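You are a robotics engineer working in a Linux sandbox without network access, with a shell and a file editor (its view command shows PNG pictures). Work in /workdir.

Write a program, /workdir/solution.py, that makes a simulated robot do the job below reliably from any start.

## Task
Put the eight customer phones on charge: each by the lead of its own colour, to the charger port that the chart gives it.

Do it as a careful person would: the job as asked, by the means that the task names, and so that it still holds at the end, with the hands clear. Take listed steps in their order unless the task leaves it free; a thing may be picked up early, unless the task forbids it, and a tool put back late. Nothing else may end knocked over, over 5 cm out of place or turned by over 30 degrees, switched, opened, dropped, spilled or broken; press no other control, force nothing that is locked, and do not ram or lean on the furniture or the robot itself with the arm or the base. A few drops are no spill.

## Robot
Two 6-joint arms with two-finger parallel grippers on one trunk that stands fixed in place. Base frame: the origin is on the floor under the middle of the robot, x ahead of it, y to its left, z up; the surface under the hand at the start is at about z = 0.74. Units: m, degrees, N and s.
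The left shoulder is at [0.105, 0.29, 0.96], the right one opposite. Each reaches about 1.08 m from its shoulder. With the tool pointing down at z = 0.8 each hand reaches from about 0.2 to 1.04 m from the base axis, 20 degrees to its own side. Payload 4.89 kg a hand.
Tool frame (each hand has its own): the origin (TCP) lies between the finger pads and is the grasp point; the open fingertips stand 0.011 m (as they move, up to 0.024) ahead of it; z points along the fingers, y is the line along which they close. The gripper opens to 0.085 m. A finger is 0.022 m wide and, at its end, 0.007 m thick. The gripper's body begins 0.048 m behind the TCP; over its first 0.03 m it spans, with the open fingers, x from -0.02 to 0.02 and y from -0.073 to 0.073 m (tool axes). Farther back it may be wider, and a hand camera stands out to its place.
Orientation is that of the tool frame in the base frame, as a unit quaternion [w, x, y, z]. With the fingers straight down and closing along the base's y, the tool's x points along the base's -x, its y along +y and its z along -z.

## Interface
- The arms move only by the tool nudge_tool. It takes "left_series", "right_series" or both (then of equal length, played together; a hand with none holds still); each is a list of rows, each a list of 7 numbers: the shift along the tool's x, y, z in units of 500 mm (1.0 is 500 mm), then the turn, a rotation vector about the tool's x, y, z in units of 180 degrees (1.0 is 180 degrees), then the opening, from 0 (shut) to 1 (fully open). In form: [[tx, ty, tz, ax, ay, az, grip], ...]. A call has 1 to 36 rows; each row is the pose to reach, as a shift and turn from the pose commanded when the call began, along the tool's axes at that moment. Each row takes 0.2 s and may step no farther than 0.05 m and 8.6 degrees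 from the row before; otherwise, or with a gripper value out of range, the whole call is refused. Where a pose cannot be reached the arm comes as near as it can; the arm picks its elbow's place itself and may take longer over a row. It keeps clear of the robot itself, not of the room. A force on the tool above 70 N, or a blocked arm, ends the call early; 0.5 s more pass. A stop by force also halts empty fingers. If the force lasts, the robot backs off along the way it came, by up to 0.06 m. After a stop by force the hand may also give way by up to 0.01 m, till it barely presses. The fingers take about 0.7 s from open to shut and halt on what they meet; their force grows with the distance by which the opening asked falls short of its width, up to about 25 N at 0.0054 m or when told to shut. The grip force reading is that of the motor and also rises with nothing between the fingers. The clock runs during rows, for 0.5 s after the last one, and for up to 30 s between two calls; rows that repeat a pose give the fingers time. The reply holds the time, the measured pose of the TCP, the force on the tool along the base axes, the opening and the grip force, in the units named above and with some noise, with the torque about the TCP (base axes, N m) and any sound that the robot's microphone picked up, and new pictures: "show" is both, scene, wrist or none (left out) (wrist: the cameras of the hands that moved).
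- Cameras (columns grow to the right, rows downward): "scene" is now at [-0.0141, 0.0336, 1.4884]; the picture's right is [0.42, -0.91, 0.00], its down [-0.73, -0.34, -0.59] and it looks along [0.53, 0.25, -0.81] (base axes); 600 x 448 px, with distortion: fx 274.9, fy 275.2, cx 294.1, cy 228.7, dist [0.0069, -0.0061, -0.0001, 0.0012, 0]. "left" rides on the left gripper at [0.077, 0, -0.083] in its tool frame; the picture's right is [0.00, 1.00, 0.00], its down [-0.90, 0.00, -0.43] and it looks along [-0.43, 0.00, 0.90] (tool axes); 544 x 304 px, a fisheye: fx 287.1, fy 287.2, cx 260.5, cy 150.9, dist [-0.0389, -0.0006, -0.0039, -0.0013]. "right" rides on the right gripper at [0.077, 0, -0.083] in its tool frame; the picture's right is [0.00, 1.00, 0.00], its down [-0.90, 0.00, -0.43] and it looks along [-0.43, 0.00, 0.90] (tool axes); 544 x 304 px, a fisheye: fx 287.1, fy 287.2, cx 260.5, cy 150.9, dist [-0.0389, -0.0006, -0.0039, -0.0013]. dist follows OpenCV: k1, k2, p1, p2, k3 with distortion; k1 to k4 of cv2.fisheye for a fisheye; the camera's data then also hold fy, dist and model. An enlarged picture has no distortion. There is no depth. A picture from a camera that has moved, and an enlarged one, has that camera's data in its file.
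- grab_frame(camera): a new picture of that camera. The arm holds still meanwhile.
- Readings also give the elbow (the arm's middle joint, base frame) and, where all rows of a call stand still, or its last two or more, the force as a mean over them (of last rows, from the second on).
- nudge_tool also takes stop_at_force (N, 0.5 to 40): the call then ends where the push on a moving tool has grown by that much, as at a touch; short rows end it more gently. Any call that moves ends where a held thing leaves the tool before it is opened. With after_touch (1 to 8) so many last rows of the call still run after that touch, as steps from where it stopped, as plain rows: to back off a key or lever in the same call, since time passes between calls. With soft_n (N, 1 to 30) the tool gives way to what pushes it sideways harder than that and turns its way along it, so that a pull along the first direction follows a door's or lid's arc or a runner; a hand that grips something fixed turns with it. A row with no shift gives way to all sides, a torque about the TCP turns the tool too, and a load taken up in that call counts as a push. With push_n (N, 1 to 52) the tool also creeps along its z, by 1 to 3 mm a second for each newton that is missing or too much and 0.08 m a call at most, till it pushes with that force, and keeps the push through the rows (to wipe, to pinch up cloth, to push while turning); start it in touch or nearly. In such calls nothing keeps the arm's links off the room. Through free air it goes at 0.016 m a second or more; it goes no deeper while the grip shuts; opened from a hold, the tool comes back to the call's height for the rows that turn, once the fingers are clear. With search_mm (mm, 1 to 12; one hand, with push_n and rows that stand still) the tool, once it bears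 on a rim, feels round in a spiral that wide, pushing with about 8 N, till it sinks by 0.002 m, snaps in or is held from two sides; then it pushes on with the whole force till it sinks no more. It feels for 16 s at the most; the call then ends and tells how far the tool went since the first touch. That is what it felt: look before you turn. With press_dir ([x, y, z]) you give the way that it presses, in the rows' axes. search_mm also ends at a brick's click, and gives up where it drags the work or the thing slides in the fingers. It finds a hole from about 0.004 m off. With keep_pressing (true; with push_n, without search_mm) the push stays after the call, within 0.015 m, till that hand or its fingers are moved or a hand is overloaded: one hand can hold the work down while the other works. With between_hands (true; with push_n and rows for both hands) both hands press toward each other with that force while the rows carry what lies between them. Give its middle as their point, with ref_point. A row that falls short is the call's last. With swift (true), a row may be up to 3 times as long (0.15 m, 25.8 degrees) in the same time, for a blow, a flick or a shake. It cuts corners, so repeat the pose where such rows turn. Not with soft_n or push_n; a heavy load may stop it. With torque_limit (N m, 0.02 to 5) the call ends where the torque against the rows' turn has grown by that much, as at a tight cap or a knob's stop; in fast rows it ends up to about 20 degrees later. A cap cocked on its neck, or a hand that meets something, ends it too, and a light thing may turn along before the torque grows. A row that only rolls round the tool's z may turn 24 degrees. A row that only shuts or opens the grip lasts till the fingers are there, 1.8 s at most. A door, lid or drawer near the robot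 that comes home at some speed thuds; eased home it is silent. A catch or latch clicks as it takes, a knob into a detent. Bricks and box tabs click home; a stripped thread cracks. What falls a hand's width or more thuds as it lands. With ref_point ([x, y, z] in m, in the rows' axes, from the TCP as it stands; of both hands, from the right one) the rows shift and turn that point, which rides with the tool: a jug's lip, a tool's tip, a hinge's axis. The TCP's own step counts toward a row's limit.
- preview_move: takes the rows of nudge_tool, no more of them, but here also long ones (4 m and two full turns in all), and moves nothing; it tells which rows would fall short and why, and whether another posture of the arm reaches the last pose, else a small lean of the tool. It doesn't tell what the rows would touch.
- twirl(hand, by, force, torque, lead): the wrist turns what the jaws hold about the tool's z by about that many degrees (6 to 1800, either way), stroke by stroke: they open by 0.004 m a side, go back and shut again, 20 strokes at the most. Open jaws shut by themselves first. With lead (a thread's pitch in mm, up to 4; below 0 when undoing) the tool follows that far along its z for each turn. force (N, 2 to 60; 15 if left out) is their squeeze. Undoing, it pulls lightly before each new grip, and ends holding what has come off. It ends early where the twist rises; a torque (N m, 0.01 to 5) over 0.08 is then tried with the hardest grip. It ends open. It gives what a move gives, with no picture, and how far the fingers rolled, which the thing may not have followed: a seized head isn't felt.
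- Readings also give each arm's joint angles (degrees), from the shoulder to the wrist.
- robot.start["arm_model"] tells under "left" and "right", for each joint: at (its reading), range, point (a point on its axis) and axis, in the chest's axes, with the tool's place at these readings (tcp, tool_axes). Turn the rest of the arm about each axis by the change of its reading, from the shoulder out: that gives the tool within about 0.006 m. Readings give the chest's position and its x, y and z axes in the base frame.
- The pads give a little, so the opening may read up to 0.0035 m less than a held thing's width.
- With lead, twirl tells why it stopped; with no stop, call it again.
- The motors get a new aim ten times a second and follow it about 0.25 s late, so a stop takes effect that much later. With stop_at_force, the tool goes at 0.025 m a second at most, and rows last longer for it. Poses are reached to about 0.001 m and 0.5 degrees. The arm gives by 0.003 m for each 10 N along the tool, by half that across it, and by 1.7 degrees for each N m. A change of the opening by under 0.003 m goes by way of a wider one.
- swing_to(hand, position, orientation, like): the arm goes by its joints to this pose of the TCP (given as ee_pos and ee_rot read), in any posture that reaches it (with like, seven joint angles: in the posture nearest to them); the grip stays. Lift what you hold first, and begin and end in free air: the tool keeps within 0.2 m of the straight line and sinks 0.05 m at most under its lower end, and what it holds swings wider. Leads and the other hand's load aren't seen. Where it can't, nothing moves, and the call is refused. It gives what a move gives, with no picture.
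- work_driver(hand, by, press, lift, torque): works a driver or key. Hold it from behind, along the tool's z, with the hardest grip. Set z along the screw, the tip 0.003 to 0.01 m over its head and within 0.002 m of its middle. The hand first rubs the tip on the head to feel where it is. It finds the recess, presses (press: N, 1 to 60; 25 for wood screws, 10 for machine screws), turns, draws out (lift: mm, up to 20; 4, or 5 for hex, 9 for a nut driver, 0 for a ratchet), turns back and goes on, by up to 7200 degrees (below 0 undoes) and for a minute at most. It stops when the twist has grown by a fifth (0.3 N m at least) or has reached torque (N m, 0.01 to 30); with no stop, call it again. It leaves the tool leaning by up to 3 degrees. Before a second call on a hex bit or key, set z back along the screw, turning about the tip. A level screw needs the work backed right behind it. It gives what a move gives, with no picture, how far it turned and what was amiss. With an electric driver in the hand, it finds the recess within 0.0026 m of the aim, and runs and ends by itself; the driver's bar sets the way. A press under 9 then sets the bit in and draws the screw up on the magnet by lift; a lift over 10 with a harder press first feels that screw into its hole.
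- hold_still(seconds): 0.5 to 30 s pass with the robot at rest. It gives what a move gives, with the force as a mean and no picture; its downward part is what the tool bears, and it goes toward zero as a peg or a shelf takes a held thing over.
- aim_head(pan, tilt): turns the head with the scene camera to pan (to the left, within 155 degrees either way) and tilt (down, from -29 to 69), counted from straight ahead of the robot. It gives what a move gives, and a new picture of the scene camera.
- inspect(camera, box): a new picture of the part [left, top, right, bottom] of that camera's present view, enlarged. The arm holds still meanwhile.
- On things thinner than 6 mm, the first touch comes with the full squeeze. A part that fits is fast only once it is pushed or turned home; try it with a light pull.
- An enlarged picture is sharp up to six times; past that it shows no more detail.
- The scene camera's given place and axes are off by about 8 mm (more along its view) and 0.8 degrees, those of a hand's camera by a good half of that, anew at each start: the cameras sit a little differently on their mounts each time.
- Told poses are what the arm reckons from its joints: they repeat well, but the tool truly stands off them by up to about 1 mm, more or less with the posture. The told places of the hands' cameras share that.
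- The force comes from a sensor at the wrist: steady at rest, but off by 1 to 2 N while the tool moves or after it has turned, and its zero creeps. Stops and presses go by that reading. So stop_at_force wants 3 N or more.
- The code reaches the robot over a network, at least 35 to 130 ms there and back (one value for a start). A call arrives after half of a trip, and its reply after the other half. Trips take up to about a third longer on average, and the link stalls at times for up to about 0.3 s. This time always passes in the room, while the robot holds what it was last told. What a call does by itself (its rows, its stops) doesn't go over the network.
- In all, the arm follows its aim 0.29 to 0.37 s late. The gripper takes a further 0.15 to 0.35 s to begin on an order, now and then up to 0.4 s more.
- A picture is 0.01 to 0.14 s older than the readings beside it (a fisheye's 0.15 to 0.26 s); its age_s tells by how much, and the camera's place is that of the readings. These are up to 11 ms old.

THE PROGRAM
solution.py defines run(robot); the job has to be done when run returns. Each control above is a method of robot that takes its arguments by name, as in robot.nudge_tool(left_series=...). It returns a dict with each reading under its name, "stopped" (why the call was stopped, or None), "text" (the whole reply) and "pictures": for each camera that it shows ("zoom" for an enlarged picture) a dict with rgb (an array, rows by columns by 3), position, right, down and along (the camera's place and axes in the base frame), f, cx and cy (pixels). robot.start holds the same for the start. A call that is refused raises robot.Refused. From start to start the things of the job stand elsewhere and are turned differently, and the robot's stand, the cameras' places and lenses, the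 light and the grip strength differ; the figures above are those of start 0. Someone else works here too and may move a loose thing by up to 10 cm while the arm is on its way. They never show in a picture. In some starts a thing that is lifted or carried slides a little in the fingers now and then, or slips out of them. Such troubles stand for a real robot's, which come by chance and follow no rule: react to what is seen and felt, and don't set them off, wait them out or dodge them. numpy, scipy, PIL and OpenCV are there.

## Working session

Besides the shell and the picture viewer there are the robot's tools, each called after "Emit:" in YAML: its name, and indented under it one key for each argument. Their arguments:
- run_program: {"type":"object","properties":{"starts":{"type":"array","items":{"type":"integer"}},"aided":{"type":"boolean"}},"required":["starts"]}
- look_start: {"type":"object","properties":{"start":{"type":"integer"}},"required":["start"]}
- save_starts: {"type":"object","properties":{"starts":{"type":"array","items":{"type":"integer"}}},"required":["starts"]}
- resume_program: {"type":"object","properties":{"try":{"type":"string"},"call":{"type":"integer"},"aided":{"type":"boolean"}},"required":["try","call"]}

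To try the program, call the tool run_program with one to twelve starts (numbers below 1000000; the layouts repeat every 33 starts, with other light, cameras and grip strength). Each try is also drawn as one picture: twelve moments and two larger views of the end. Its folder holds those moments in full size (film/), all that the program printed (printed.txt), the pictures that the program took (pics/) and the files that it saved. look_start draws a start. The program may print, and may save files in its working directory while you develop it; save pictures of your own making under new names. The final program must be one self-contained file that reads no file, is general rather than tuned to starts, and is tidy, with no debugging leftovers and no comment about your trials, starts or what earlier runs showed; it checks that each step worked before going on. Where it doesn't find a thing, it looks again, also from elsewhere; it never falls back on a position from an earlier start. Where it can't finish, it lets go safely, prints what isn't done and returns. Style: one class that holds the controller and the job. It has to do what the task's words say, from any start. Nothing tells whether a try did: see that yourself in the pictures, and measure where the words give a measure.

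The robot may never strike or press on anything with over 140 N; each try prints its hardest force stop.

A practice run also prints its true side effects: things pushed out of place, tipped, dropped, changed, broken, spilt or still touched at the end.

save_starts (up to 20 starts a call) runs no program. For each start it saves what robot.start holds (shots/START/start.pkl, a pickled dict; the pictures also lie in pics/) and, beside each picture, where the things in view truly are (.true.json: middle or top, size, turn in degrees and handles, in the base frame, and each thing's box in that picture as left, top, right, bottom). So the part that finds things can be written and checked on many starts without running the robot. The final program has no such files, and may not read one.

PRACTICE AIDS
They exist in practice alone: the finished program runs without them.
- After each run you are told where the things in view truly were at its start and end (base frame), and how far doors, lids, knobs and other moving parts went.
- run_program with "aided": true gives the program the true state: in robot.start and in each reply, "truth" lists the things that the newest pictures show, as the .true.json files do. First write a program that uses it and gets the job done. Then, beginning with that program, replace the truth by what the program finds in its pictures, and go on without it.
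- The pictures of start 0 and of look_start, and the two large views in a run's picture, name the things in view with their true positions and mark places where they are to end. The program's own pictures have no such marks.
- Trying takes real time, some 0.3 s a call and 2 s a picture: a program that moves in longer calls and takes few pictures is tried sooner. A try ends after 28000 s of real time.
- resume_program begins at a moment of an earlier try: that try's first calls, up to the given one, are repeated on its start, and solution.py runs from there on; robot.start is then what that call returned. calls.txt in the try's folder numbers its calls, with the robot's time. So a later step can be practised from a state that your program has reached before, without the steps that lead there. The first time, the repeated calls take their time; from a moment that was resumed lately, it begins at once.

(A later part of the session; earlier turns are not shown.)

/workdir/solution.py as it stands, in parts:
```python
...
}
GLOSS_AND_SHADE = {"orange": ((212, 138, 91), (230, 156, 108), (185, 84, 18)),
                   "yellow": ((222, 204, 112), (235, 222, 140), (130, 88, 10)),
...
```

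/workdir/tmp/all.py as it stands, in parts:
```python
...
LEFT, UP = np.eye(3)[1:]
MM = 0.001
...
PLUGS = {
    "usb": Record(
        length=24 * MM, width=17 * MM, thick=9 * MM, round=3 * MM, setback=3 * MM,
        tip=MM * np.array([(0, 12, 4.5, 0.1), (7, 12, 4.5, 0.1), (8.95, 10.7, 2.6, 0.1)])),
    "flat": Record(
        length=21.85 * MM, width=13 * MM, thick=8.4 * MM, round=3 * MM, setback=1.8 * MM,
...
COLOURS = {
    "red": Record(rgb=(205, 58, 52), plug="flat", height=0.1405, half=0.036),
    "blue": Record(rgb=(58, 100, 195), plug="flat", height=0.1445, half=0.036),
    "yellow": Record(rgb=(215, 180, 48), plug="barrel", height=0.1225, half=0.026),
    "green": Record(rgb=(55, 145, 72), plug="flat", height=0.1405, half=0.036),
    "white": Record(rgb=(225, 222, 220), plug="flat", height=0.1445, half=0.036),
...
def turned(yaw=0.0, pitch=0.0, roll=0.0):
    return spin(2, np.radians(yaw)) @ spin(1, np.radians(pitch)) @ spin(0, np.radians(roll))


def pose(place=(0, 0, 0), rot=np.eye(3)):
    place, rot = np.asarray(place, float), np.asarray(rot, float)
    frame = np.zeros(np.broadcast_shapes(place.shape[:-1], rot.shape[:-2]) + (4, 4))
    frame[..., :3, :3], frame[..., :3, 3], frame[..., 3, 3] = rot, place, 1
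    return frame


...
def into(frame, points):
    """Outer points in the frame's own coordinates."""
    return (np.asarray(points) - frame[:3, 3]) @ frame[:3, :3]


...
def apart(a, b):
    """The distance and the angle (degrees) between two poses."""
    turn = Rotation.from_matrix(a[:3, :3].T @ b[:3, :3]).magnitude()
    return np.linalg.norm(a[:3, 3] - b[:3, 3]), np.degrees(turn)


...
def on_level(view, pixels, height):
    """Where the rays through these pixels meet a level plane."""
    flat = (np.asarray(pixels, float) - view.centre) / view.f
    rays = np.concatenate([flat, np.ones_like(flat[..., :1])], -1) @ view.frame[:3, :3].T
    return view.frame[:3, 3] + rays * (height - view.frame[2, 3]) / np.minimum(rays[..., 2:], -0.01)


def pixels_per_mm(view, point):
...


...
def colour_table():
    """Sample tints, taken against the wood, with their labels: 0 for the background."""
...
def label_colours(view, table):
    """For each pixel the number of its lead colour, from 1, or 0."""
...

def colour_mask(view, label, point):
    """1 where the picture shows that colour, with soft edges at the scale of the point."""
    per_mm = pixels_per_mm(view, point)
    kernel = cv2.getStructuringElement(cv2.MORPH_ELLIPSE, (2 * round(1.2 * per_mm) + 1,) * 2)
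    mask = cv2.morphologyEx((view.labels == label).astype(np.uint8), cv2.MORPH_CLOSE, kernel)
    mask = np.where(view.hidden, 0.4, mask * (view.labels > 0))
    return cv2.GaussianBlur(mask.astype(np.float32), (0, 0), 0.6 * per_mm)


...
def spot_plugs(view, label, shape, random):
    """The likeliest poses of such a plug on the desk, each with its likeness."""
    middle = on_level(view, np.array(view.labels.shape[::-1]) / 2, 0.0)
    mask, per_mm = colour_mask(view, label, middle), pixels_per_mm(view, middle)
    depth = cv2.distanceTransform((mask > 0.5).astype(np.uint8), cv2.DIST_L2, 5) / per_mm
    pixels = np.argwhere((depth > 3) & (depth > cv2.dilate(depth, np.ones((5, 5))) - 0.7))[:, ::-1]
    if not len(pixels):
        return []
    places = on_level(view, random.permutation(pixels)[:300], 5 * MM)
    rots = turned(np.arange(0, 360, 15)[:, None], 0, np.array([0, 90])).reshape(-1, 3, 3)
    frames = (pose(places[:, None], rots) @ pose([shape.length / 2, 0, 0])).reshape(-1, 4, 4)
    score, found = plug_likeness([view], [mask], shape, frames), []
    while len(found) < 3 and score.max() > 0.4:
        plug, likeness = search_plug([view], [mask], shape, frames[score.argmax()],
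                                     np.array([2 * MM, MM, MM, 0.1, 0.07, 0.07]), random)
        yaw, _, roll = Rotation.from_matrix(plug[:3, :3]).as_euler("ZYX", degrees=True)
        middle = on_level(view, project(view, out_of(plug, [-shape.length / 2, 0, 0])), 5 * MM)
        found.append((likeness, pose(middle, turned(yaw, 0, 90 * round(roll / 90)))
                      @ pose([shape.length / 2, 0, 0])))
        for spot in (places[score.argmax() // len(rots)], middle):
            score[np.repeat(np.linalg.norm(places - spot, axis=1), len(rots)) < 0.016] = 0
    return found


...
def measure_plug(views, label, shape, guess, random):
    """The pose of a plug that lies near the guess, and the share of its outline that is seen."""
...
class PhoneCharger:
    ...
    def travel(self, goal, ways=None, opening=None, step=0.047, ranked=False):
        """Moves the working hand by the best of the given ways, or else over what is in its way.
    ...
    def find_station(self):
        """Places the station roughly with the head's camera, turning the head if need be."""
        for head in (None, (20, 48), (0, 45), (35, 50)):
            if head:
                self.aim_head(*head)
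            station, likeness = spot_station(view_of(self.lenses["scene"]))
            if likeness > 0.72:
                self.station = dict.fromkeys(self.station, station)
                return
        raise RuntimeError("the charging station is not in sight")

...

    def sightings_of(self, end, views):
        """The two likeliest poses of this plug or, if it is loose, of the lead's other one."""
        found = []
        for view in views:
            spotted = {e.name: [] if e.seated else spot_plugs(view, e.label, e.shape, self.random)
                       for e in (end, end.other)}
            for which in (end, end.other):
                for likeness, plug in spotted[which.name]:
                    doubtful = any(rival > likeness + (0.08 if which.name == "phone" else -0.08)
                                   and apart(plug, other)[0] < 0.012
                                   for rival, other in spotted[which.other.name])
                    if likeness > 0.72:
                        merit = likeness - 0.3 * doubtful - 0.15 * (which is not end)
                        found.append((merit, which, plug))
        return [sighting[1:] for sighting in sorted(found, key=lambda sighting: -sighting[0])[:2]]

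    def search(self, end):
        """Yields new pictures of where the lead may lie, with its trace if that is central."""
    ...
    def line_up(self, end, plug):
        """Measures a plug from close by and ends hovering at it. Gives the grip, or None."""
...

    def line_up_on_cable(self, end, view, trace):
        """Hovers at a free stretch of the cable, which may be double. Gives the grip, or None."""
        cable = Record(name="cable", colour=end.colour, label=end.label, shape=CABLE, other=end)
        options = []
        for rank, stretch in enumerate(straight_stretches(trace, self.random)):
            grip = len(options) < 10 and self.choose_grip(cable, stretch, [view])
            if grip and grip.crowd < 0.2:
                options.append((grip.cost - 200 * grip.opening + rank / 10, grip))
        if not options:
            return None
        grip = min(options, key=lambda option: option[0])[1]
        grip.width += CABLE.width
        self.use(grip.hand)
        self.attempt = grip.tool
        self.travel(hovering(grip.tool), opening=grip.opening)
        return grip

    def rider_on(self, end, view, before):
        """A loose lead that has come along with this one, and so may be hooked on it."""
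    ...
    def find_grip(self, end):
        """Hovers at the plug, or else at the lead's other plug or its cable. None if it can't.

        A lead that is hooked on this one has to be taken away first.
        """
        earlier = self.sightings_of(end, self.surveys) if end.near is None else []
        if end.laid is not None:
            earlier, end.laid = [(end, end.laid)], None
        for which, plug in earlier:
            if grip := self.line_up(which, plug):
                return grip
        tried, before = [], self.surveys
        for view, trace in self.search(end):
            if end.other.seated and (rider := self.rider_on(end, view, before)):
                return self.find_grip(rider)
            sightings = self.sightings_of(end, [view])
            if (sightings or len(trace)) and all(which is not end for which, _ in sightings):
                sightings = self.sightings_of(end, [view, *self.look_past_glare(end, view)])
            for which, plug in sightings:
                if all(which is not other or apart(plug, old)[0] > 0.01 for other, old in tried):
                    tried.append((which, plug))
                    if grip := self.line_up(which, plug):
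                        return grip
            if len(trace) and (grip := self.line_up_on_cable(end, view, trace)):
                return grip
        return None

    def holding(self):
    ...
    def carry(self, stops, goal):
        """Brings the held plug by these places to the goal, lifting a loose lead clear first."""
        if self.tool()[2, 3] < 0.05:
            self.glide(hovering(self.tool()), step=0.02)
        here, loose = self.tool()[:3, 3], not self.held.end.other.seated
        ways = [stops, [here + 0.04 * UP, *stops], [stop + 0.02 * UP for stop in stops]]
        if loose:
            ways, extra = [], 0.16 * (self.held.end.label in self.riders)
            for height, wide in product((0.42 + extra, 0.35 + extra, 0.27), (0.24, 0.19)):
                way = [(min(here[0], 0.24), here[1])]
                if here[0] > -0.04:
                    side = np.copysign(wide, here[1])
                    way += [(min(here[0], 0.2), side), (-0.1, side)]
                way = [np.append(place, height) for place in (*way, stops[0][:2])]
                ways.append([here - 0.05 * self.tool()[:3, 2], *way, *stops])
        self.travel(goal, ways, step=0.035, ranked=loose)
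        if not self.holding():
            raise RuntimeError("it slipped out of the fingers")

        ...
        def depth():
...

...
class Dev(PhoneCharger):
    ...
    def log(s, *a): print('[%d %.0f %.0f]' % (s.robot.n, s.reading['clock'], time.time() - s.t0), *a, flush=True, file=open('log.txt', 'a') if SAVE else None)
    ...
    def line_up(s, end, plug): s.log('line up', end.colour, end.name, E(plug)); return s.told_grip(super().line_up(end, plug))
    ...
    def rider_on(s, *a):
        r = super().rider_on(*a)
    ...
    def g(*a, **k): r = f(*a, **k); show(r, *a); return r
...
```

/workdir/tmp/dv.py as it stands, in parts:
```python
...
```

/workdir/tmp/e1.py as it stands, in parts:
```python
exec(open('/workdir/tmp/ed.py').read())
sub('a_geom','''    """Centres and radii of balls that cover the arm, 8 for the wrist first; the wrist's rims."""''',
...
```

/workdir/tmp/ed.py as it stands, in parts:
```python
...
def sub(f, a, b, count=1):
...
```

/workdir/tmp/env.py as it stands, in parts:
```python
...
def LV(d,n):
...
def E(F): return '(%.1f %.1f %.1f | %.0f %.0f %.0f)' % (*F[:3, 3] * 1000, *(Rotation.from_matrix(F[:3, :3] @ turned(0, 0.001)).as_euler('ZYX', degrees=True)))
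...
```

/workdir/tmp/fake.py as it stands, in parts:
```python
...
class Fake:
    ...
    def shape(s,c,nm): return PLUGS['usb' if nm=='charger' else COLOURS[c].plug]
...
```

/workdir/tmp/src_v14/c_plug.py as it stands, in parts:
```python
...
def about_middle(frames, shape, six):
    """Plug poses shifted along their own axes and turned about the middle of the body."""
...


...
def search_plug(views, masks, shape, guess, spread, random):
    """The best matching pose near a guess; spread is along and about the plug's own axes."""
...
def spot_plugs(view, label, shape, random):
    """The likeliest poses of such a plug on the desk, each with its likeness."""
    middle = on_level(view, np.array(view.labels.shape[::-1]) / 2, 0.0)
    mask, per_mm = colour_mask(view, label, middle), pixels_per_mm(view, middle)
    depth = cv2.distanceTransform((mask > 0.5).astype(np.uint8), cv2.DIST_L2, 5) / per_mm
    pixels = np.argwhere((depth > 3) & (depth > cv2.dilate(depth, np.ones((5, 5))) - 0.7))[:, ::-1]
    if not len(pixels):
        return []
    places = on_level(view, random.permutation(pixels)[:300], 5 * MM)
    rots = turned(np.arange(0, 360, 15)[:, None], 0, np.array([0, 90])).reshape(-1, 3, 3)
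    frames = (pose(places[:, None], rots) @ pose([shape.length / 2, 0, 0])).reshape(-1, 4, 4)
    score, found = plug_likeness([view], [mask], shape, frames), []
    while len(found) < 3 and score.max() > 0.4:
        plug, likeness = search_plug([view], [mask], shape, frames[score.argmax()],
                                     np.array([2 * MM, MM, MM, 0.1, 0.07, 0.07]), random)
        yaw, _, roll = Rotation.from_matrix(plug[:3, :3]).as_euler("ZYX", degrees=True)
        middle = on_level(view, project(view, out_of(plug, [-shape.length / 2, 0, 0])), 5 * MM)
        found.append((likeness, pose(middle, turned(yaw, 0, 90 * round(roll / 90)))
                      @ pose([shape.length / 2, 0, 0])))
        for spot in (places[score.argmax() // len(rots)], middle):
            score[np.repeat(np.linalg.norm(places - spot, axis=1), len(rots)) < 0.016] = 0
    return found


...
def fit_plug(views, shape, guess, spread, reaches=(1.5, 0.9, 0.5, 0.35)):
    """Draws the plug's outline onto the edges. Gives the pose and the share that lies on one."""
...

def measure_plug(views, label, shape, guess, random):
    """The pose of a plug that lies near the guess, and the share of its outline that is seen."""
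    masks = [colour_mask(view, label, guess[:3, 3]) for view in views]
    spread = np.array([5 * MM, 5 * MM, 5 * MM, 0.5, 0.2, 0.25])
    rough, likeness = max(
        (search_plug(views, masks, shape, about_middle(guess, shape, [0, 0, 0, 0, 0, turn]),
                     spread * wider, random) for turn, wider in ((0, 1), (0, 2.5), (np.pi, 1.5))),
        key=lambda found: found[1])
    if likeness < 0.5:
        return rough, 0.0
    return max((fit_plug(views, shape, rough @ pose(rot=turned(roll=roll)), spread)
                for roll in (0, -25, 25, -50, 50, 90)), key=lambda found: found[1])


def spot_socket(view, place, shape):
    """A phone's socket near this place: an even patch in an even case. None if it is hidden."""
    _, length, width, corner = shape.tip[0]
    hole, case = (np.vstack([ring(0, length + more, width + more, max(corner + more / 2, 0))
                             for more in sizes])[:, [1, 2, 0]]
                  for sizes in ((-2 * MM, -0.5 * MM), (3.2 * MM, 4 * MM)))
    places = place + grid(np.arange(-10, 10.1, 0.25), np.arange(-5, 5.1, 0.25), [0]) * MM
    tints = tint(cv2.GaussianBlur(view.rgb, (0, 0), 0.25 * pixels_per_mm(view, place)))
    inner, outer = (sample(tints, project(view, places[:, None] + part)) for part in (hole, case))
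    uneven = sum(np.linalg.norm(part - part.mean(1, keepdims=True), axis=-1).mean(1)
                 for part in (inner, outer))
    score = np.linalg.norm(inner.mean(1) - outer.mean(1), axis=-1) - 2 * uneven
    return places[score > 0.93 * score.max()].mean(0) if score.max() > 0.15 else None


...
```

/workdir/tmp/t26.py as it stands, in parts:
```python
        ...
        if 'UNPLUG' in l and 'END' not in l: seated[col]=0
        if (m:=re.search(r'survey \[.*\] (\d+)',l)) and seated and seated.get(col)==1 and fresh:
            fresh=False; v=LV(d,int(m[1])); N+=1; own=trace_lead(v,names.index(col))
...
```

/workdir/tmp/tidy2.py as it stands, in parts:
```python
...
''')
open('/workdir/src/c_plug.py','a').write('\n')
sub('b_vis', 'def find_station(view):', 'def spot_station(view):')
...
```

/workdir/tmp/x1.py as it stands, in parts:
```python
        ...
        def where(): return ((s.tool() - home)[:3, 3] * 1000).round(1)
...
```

```bash
cd /workdir && grep -c -E "GRIP charger .* direct 1 .* width (9|10|11) " runs/0[12][0-9]_*/log.txt runs/03*/log.txt | grep -v ':0'; echo; grep -c "no free way" runs/02[4-9]_*/log.txt runs/03*/log.txt | grep -v ':0'; for f in $(grep -l -E "GRIP charger .* direct 1 .* width (9|10|11) " runs/02[0-9]_*/log.txt runs/03*/log.txt); do echo $f; grep -A14 -E "GRIP charger .* direct 1 .* width (9|10|11) " $f | grep -e GRIP -e PUSH -e TROUBLE | cut -c1-140 | head -4; done; ls runs/0*/v001.pkz | wc -l
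```

```text
runs/010_start5/log.txt:1
runs/012_start21/log.txt:1
runs/012_start23/log.txt:1
runs/012_start8/log.txt:2
runs/013_start102/log.txt:1
runs/013_start107/log.txt:1
runs/013_start124/log.txt:1
runs/016_start190/log.txt:1
runs/016_start25/log.txt:1
runs/016_start58/log.txt:1
runs/018_start234/log.txt:2
runs/021_start270/log.txt:3
runs/027_start367/log.txt:1
runs/031_start411/log.txt:4

runs/027_start360/log.txt:81
runs/031_start411/log.txt:4
runs/021_start270/log.txt
[769 1401 2659] GRIP charger left direct 1 slope 35 side 1 width 10 open 15 crowd 0.01 flaw 0.0 skew 82 sw 0 cost 5.6
[773 1408 2669] TROUBLE RuntimeError: no free way for the arm
[787 1438 2714] GRIP charger left direct 1 slope 42 side 1 width 11 open 25 crowd 0.00 flaw 0.0 skew 100 sw 0 cost 5.4
[791 1445 2726] TROUBLE RuntimeError: no free way for the arm
runs/027_start367/log.txt
[215 451 925] GRIP charger left direct 1 slope 42 side 1 width 11 open 25 crowd 0.00 flaw 2.8 skew -104 sw 0 cost 7.2
[226 481 989] PUSH True calls 4 (-0.9 -3.4 1.0 | 0.1 0.4 2.3)
runs/031_start411/log.txt
[811 1599 3148] GRIP charger left direct 1 slope 50 side 1 width 9 open 23 crowd 0.00 flaw 0.0 skew 90 sw 0 cost 6.5
[815 1606 3161] TROUBLE RuntimeError: no free way for the arm
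[827 1633 3213] GRIP charger left direct 1 slope 42 side 1 width 9 open 23 crowd 0.00 flaw 0.0 skew 90 sw 0 cost 6.1
[831 1641 3228] TROUBLE RuntimeError: no free way for the arm
158
```

```bash
cd /workdir && cat > tmp/e40.py <<'EOF'
exec(open('/workdir/tmp/ed.py').read())
sub('c_plug','''def colour_mask(view, label, point):
    """1 where the picture shows that colour, with soft edges at the scale of the point."""
    per_mm = pixels_per_mm(view, point)
    kernel = cv2.getStructuringElement(cv2.MORPH_ELLIPSE, (2 * round(1.2 * per_mm) + 1,) * 2)
    mask = cv2.morphologyEx((view.labels == label).astype(np.uint8), cv2.MORPH_CLOSE, kernel)
    mask = np.where(view.hidden, 0.4, mask * (view.labels > 0))
    return cv2.GaussianBlur(mask.astype(np.float32), (0, 0), 0.6 * per_mm)
''','''def bridged(mask, radius):
    """The mask with all gaps filled that a disc of this radius does not fit into."""
    grown = cv2.distanceTransform(np.uint8(~mask), cv2.DIST_L2, 5) <= radius
    return cv2.distanceTransform(np.uint8(grown), cv2.DIST_L2, 5) > radius


def colour_mask(view, label, point):
    """1 where the picture shows that colour, with soft edges at the scale of the point.

    Overexposed orange looks like wood, so it is known by the orange rims round it.
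    """
    per_mm, own = pixels_per_mm(view, point), view.labels == label
    mask = bridged(own, round(1.2 * per_mm) + 0.3) & (view.labels > 0)
    if list(COLOURS)[label - 1] == "orange":
        mask |= bridged(own, 9 * per_mm) & (view.rgb[..., 0] > 248)
    return cv2.GaussianBlur(np.float32(np.where(view.hidden, 0.4, mask)), (0, 0), 0.6 * per_mm)
''')
sub('c_plug','''    pixels = np.argwhere((depth > 3) & (depth > cv2.dilate(depth, np.ones((5, 5))) - 0.7))[:, ::-1]
''','''    ridge = depth > cv2.dilate(depth, np.ones((5, 5))) - 0.7
    pixels = np.argwhere(ridge & (depth > np.clip(0.8 * depth.max(), 2, 3)))[:, ::-1]
''')
sub('e_main','def sightings_of(self, end, views):','def sightings_of(self, end, views, least=0.72):')
sub('e_main','''                    if likeness > 0.72:
                        merit''','''                    if likeness > least:
                        merit''')
sub('e_main','''    def line_up_on_cable(self''','''    def line_up_on_any(self, sightings):
        return next(filter(None, (self.line_up(*sighting) for sighting in sightings)), None)

    def line_up_on_cable(self''')
sub('e_main','''        for which, plug in earlier:
            if grip := self.line_up(which, plug):
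                return grip
        tried, before = [], self.surveys
        for view, trace in self.search(end):
            if end.other.seated and (rider := self.rider_on(end, view, before)):
                return self.find_grip(rider)
            sightings = self.sightings_of(end, [view])
            if (sightings or len(trace)) and all(which is not end for which, _ in sightings):
''','''        if grip := self.line_up_on_any(earlier):
            return grip
        tried, views, before, tied = [], [], self.surveys, end.other.seated
        for view, trace in self.search(end):
            if tied and (rider := self.rider_on(end, view, before)):
                return self.find_grip(rider)
            views.append(view)
            sightings = self.sightings_of(end, [view])
            if (sightings or len(trace) or tied) and all(e is not end for e, _ in sightings):
''')
sub('e_main','''            if len(trace) and (grip := self.line_up_on_cable(end, view, trace)):
                return grip
        return None
''','''            if len(trace) and (grip := self.line_up_on_cable(end, view, trace)):
                return grip
        return self.line_up_on_any(self.sightings_of(end, views, least=0.45))
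''')
sub('e_main','''        self.travel(goal, ways, step=0.035, ranked=loose)
''','''        ways.append([*ways[0], goal[:3, 3] + 0.04 * UP])
        self.travel(goal, ways, step=0.035, ranked=loose)
''')
EOF
python tmp/e40.py && awk 'length>100' src/[a-y]_*.py
cat > tmp/g2.py <<'EOF'
exec(open('tmp/env.py').read())
old={}; exec(''.join(open(f).read() for f in sorted(glob.glob('/workdir/tmp/src_v14/[a-c]_*.py'))),old)
R=np.random.default_rng(0)
for n,k in [(104,'barrel'),(105,'barrel'),(106,'barrel'),(145,'barrel'),(146,'barrel'),(195,'barrel'),(196,'barrel'),(113,'usb'),(96,'barrel'),(97,'barrel'),(125,'usb'),(88,'barrel'),(88,'usb')]:
    v=LV('031_start411',n); sh=Record(**vars(PLUGS[k]),pale=False)
    print(n,k,*[' '.join('%.2f%s'%(q,E(F)) for q,F in f(v,6,sh,R))+' //' for f in (old['spot_plugs'],spot_plugs)])
sh=Record(**vars(PLUGS['usb']),pale=False); vs=[LV('031_start411',n) for n in (111,112)]
for f in (old['measure_plug'],measure_plug):
    p,s=f(vs,6,sh,pose([-.238,-.159,.005],turned(-93)),R); print(E(p),s)
# other colours: same masks?
for n in (87,88,89,90,100,104):
    v=LV('031_start411',n); pt=on_level(v,np.array(v.labels.shape[::-1])/2,0)
    print(n,[int((abs(old['colour_mask'](v,l,pt)-colour_mask(v,l,pt))>.3).sum()) for l in range(1,9)])
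EOF
python tmp/g2.py
```

```text
104 barrel  // 0.57(-175.6 -118.4 5.0 | -111 0 0) //
105 barrel  // 0.61(-174.9 -118.0 5.0 | -111 0 0) //
106 barrel 0.59(-171.7 -113.2 5.0 | -115 0 0) 0.52(-142.5 -67.7 5.0 | 52 0 0) // 0.97(-173.2 -118.5 5.0 | -111 0 0) 0.52(-142.5 -67.8 5.0 | 51 0 -0) //
145 barrel  // 0.71(-183.3 -60.6 5.0 | 127 0 0) //
146 barrel  // 0.74(-184.3 -60.2 5.0 | 129 0 0) //
195 barrel  //  //
196 barrel 0.59(-201.6 -74.6 5.0 | -154 0 0) // 0.61(-198.9 -78.7 5.0 | -143 0 0) //
113 usb  //  //
96 barrel  //  //
97 barrel 0.68(-204.8 -54.4 5.0 | 54 0 0) // 0.71(-204.7 -54.3 5.0 | 55 0 0) //
125 usb 0.66(-242.9 -136.7 5.0 | -133 0 90) 0.61(-177.9 -52.1 5.0 | -159 0 90) // 0.62(-174.6 -58.1 5.0 | -144 0 90) 0.66(-242.7 -136.7 5.0 | -132 0 90) //
88 barrel 0.54(16.6 -240.1 5.0 | -71 0 0) 0.75(49.8 -221.0 5.0 | 76 0 0) // 0.92(49.5 -220.8 5.0 | 75 0 0) 0.67(21.1 -202.7 5.0 | 70 0 -0) //
88 usb 0.58(15.5 -241.4 5.0 | -76 0 90) 0.75(49.4 -221.1 5.0 | 77 0 90) // 0.90(48.9 -220.7 5.0 | 78 -0 90) 0.86(17.1 -202.0 5.0 | 78 0 0) //
(-238.2 -159.2 6.9 | -93 5 -18) 0.0
(-239.1 -161.9 4.2 | -97 18 -1) 0.9348503732791461
87 [0, 0, 0, 0, 0, 0, 0, 0]
88 [0, 0, 0, 0, 0, 590, 0, 0]
89 [0, 0, 0, 0, 0, 7545, 0, 0]
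90 [0, 0, 0, 0, 0, 0, 0, 0]
100 [0, 0, 0, 0, 0, 446, 0, 0]
104 [0, 0, 0, 0, 0, 5, 0, 0]
```

```bash
cd /workdir && cat > tmp/g3.py <<'EOF'
exec(open('tmp/env.py').read())
old={}; exec(''.join(open(f).read() for f in sorted(glob.glob('/workdir/tmp/src_v14/[a-c]_*.py'))),old)
R=np.random.default_rng(0); tb=colour_table()
def Pz(s):
    a=[float(x) for x in s.replace('|','').split()]; return pose(np.array(a[:3])*MM,turned(*a[3:]))
def L(d,n):
    v=LV(d,n); v.colours=label_colours(v,tb); v.labels=v.colours*~v.hidden; return v
def differs(v,pt): return (abs(old['colour_mask'](v,6,pt)-colour_mask(v,6,pt))>.3).sum()/pixels_per_mm(v,pt)**2>25
nm=ns=0
for f in sorted(glob.glob('runs/0[23]*/log.txt')+glob.glob('runs/01[6-9]*/log.txt'))[int(sys.argv[1])::2]:
    d=f.split('/')[1]; on=False; done=set()
    for line in open(f):
        if '=====' in line: on='orange' in line
        if not on: continue
        try:
            if m:=re.search(r'line up (\w+) (\w+) \((.*)\)',line): col,sh,guess=m[1],Record(**vars(PLUGS['usb' if m[2]=='charger' else 'barrel']),pale=False),Pz(m[3])
            if (m:=re.search(r'measured \[(.*)\] \((.*)\) (\S+)',line)) and col=='orange':
                ns_=eval(m[1]+',')
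                if any((LV(d,n).rgb[...,0]>248).mean()>.003 for n in ns_):
                    vs=[L(d,n) for n in ns_]
                    if any(differs(v,guess[:3,3]) for v in vs):
                        p,s=measure_plug(vs,6,sh,guess,R); nm+=1
                        if abs(s-float(m[3]))>.08 or apart(p,Pz(m[2]))[0]>MM: print(d,'M',m[1],m[2],m[3],'->',E(p),'%.2f'%s,flush=True)
                guess=Pz(m[2])
            if m:=re.search(r'survey \[.*\] (\d+)',line):
                if (LV(d,int(m[1])).rgb[...,0]>248).mean()<.001: continue
                v=L(d,int(m[1])); pt=on_level(v,np.array(v.labels.shape[::-1])/2,0)
                if differs(v,pt):
                    ns+=1
                    for k in ('usb','barrel'):
                        s2=Record(**vars(PLUGS[k]),pale=False); a,b=[[(q,F) for q,F in g(v,6,s2,R)] for g in (old['spot_plugs'],spot_plugs)]
                        if sum(q>.72 for q,_ in a)!=sum(q>.72 for q,_ in b): print(d,'S',m[1],k,*[' '.join('%.2f(%.0f %.0f)'%(q,*F[:2,3]*1000) for q,F in r)+' //' for r in (a,b)],flush=True)
        except IndexError: pass
print(nm,ns)
EOF
(timeout 560 python tmp/g3.py 0 > tmp/o0.txt 2>&1 &) ; timeout 560 python tmp/g3.py 1 > tmp/o1.txt 2>&1; sleep 5; cat tmp/o0.txt tmp/o1.txt | cut -c1-170
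```

```text
018_start183 S 71 usb  // 0.89(60 -225) 0.74(16 -234) //
018_start183 S 71 barrel  // 0.94(59 -224) 0.73(16 -234) //
031_start407 S 91 usb 0.90(92 -179) // 0.92(55 -180) 0.90(92 -178) //
031_start407 S 94 usb 0.46(-124 -259) // 0.97(-165 -153) 0.59(-139 -252) //
031_start407 S 94 barrel 0.46(-121 -243) // 0.97(-166 -153) 0.55(-140 -253) //
031_start407 S 95 usb  // 0.88(-165 -152) 0.55(-142 -254) //
031_start407 S 95 barrel  // 0.93(-165 -153) 0.54(-142 -254) //
031_start407 S 96 barrel  // 0.83(-163 -152) 0.68(-134 -379) //
031_start407 S 99 usb 0.89(-132 -86) // 0.87(-132 -86) 0.83(-216 -200) //
031_start407 S 99 barrel 0.69(-126 -87) // 0.89(-216 -200) 0.69(-127 -87) //
031_start411 S 88 usb 0.58(16 -241) 0.76(50 -221) // 0.90(49 -221) 0.86(17 -202) //
031_start411 S 95 usb  // 0.86(-203 -56) //
031_start411 S 95 barrel  // 0.89(-204 -57) //
031_start411 M 98, 99 -202.6 -56.1 6.1 | 56 -8 137 0.89 -> (-202.6 -55.9 5.4 | 55 -9 99) 0.66
031_start411 S 100 barrel 0.66(-80 10) // 0.79(-231 -106) 0.66(-81 10) //
031_start411 S 106 usb 0.56(-141 -68) 0.64(-172 -116) // 0.93(-173 -118) 0.56(-138 -67) //
031_start411 S 106 barrel 0.59(-172 -113) 0.52(-143 -68) // 0.97(-173 -118) 0.52(-143 -68) //
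031_start411 M 111, 112 -238.4 -159.0 5.9 | -93 7 6 0.00 -> (-239.1 -161.9 4.2 | -97 18 -1) 0.93
031_start411 S 114 usb 0.57(-114 20) // 0.78(-150 25) //
031_start411 S 114 barrel 0.57(-118 20) // 0.74(-151 23) 0.47(-238 -131) //
031_start411 S 115 usb 0.63(-117 29) // 0.91(-149 21) 0.52(-230 -124) //
031_start411 M 119, 120 -182.8 -153.9 9.6 | -165 3 35 0.60 -> (-180.4 -159.5 9.4 | -155 -3 -17) 0.27
031_start411 M 119, 120 -183.0 -155.7 6.4 | -164 -0 22 0.93 -> (-180.4 -159.5 9.7 | -155 -4 -12) 0.29
031_start411 S 130 usb 0.66(-119 -89) // 0.91(-98 -113) //
031_start411 S 130 barrel 0.65(-121 -90) // 0.94(-99 -113) 0.58(-127 -96) //
031_start411 S 131 usb  // 0.73(-94 -116) //
031_start411 S 131 barrel  // 0.83(-97 -112) //
031_start411 S 146 barrel  // 0.74(-184 -60) //
031_start411 S 147 barrel 0.54(-188 -58) // 0.92(-183 -61) //
017_start183 M 95, 96 -48.9 -228.1 6.5 | -5 -2 59 0.51 -> (-49.1 -228.8 7.1 | -5 -0 48) 0.95
017_start183 S 100 barrel 0.67(-175 -154) 0.61(-46 -279) // 0.82(-175 -155) 0.58(-78 -285) //
017_start183 S 147 usb 0.69(-176 -153) // 0.73(-176 -153) //
017_start183 S 148 usb 0.69(-175 -153) // 0.77(-175 -153) 0.55(-50 -283) //
017_start183 S 148 barrel 0.61(-175 -153) // 0.72(-175 -154) 0.54(-52 -283) //
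017_start193 S 98 barrel 0.78(-123 -7) 0.73(-35 -121) 0.56(-117 -86) // 0.79(-124 -6) 0.53(-56 -110) 0.56(-117 -86) //
017_start193 M 104, 105 -85.3 -86.1 4.2 | -12 1 -1 0.91 -> (-86.2 -82.6 8.0 | -10 -1 106) 0.43
017_start193 M 114, 115 -245.5 -26.1 7.7 | 178 -1 -136 0.00 -> (-244.9 -23.0 8.3 | 177 -1 -84) 0.49
017_start193 M 117, 118 -244.7 -25.3 8.9 | 175 -3 -19 0.55 -> (-245.2 -27.8 4.9 | 178 0 0) 0.88
017_start193 M 121, 122 -244.5 -21.9 10.7 | 173 -14 -17 0.38 -> (-244.0 -21.3 9.9 | 167 -5 -59) 0.24
031_start402 S 118 usb 0.95(-116 27) 0.62(-147 -327) 0.61(-128 -292) // 0.96(-116 27) 0.76(-138 -330) //
22 18
```

```bash
cd /workdir && cat > tmp/e41.py <<'EOF'
exec(open('/workdir/tmp/ed.py').read())
sub('a_geom','''GLOSS_AND_SHADE = {''','''ORANGE = list(COLOURS).index("orange") + 1
GLOSS_AND_SHADE = {''')
sub('c_plug','''def colour_mask(view, label, point):''','''def colour_mask(view, label, point, glare):''')
sub('c_plug','''    Overexposed orange looks like wood, so it is known by the orange rims round it.
''','''    In glare, orange looks like wood: it is then known by the rims round the overexposed patch.
''')
sub('c_plug','''    if list(COLOURS)[label - 1] == "orange":
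''','''    if glare:
''')
sub('c_plug','''    mask, per_mm = colour_mask(view, label, middle), pixels_per_mm(view, middle)
''','''    mask, per_mm = colour_mask(view, label, middle, label == ORANGE), pixels_per_mm(view, middle)
''')
s=open('/workdir/src/c_plug.py').read(); a=s.index('def measure_plug'); b=s.index('def spot_socket')
s=s[:a]+'''def measure_plug(views, label, shape, guess, random):
    """The pose of a plug that lies near the guess, and the share of its outline that is seen."""
    spread, fits = np.array([5 * MM, 5 * MM, 5 * MM, 0.5, 0.2, 0.25]), [(guess, 0.0)]
    starts = (guess, 1), (guess, 2.5), (about_middle(guess, shape, [0, 0, 0, 0, 0, np.pi]), 1.5)
    for glare in {False, label == ORANGE}:
        masks = [colour_mask(view, label, guess[:3, 3], glare) for view in views]
        rough, likeness = max((search_plug(views, masks, shape, start, spread * wider, random)
                               for start, wider in starts), key=lambda found: found[1])
        if likeness > 0.5:
            fits += [fit_plug(views, shape, rough @ pose(rot=turned(roll=roll)), spread)
                     for roll in (0, -25, 25, -50, 50, 90)]
    return max(fits, key=lambda found: found[1])


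'''+s[b:]
open('/workdir/src/c_plug.py','w').write(s)
EOF
python tmp/e41.py && awk 'length>100' src/[a-y]_*.py; grep -n "colour_mask" src/*.py tmp/sim.py tmp/fake.py; timeout 500 python tmp/sim.py 8 > tmp/o.txt; tail -3 tmp/o.txt | cut -c1-200; grep -c Traceback tmp/o.txt; cp -r src tmp/src_v15; sh mk.sh tmp/main.py; cat mk.sh tmp/main.py; python -c "import ast;ast.parse(open('solution.py').read())"
```

```text
src/c_plug.py:53:def colour_mask(view, label, point, glare):
src/c_plug.py:166:    mask, per_mm = colour_mask(view, label, middle, label == ORANGE), pixels_per_mm(view, middle)
src/c_plug.py:265:        masks = [colour_mask(view, label, guess[:3, 3], glare) for view in views]
All eight phones are on charge.
[441 772 67] final scene v122
[441 772 67] END seated 16 pics 122 real 67 lay:reph lay:grph lay:orph lay:piph |772|
0
cd /workdir; cat src/[a-z]_*.py > tmp/all.py; cat tmp/all.py "$@" > solution.py; python -m py_compile solution.py; rm -rf __pycache__
LIMIT = 2600
def after_lead(job, pair):
    if job.robot.n > getattr(job, 'shot', 0): v = job.look(np.array([0.02, 0.0, 0.1]), 0.3, 'scene'); job.log('scene v%d' % v.n); job.shot = job.robot.n
def main(job):
    try: job.run()
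    except TimeoutError: job.log('TIMEOUT'); job.notes.append('TIMEOUT')
    v = job.look(np.array((0.05, 0, 0.1)), 0.2, 'scene'); job.log('final scene v%d' % v.n); job.notes.append('|%.0f|' % job.reading['clock'])
```

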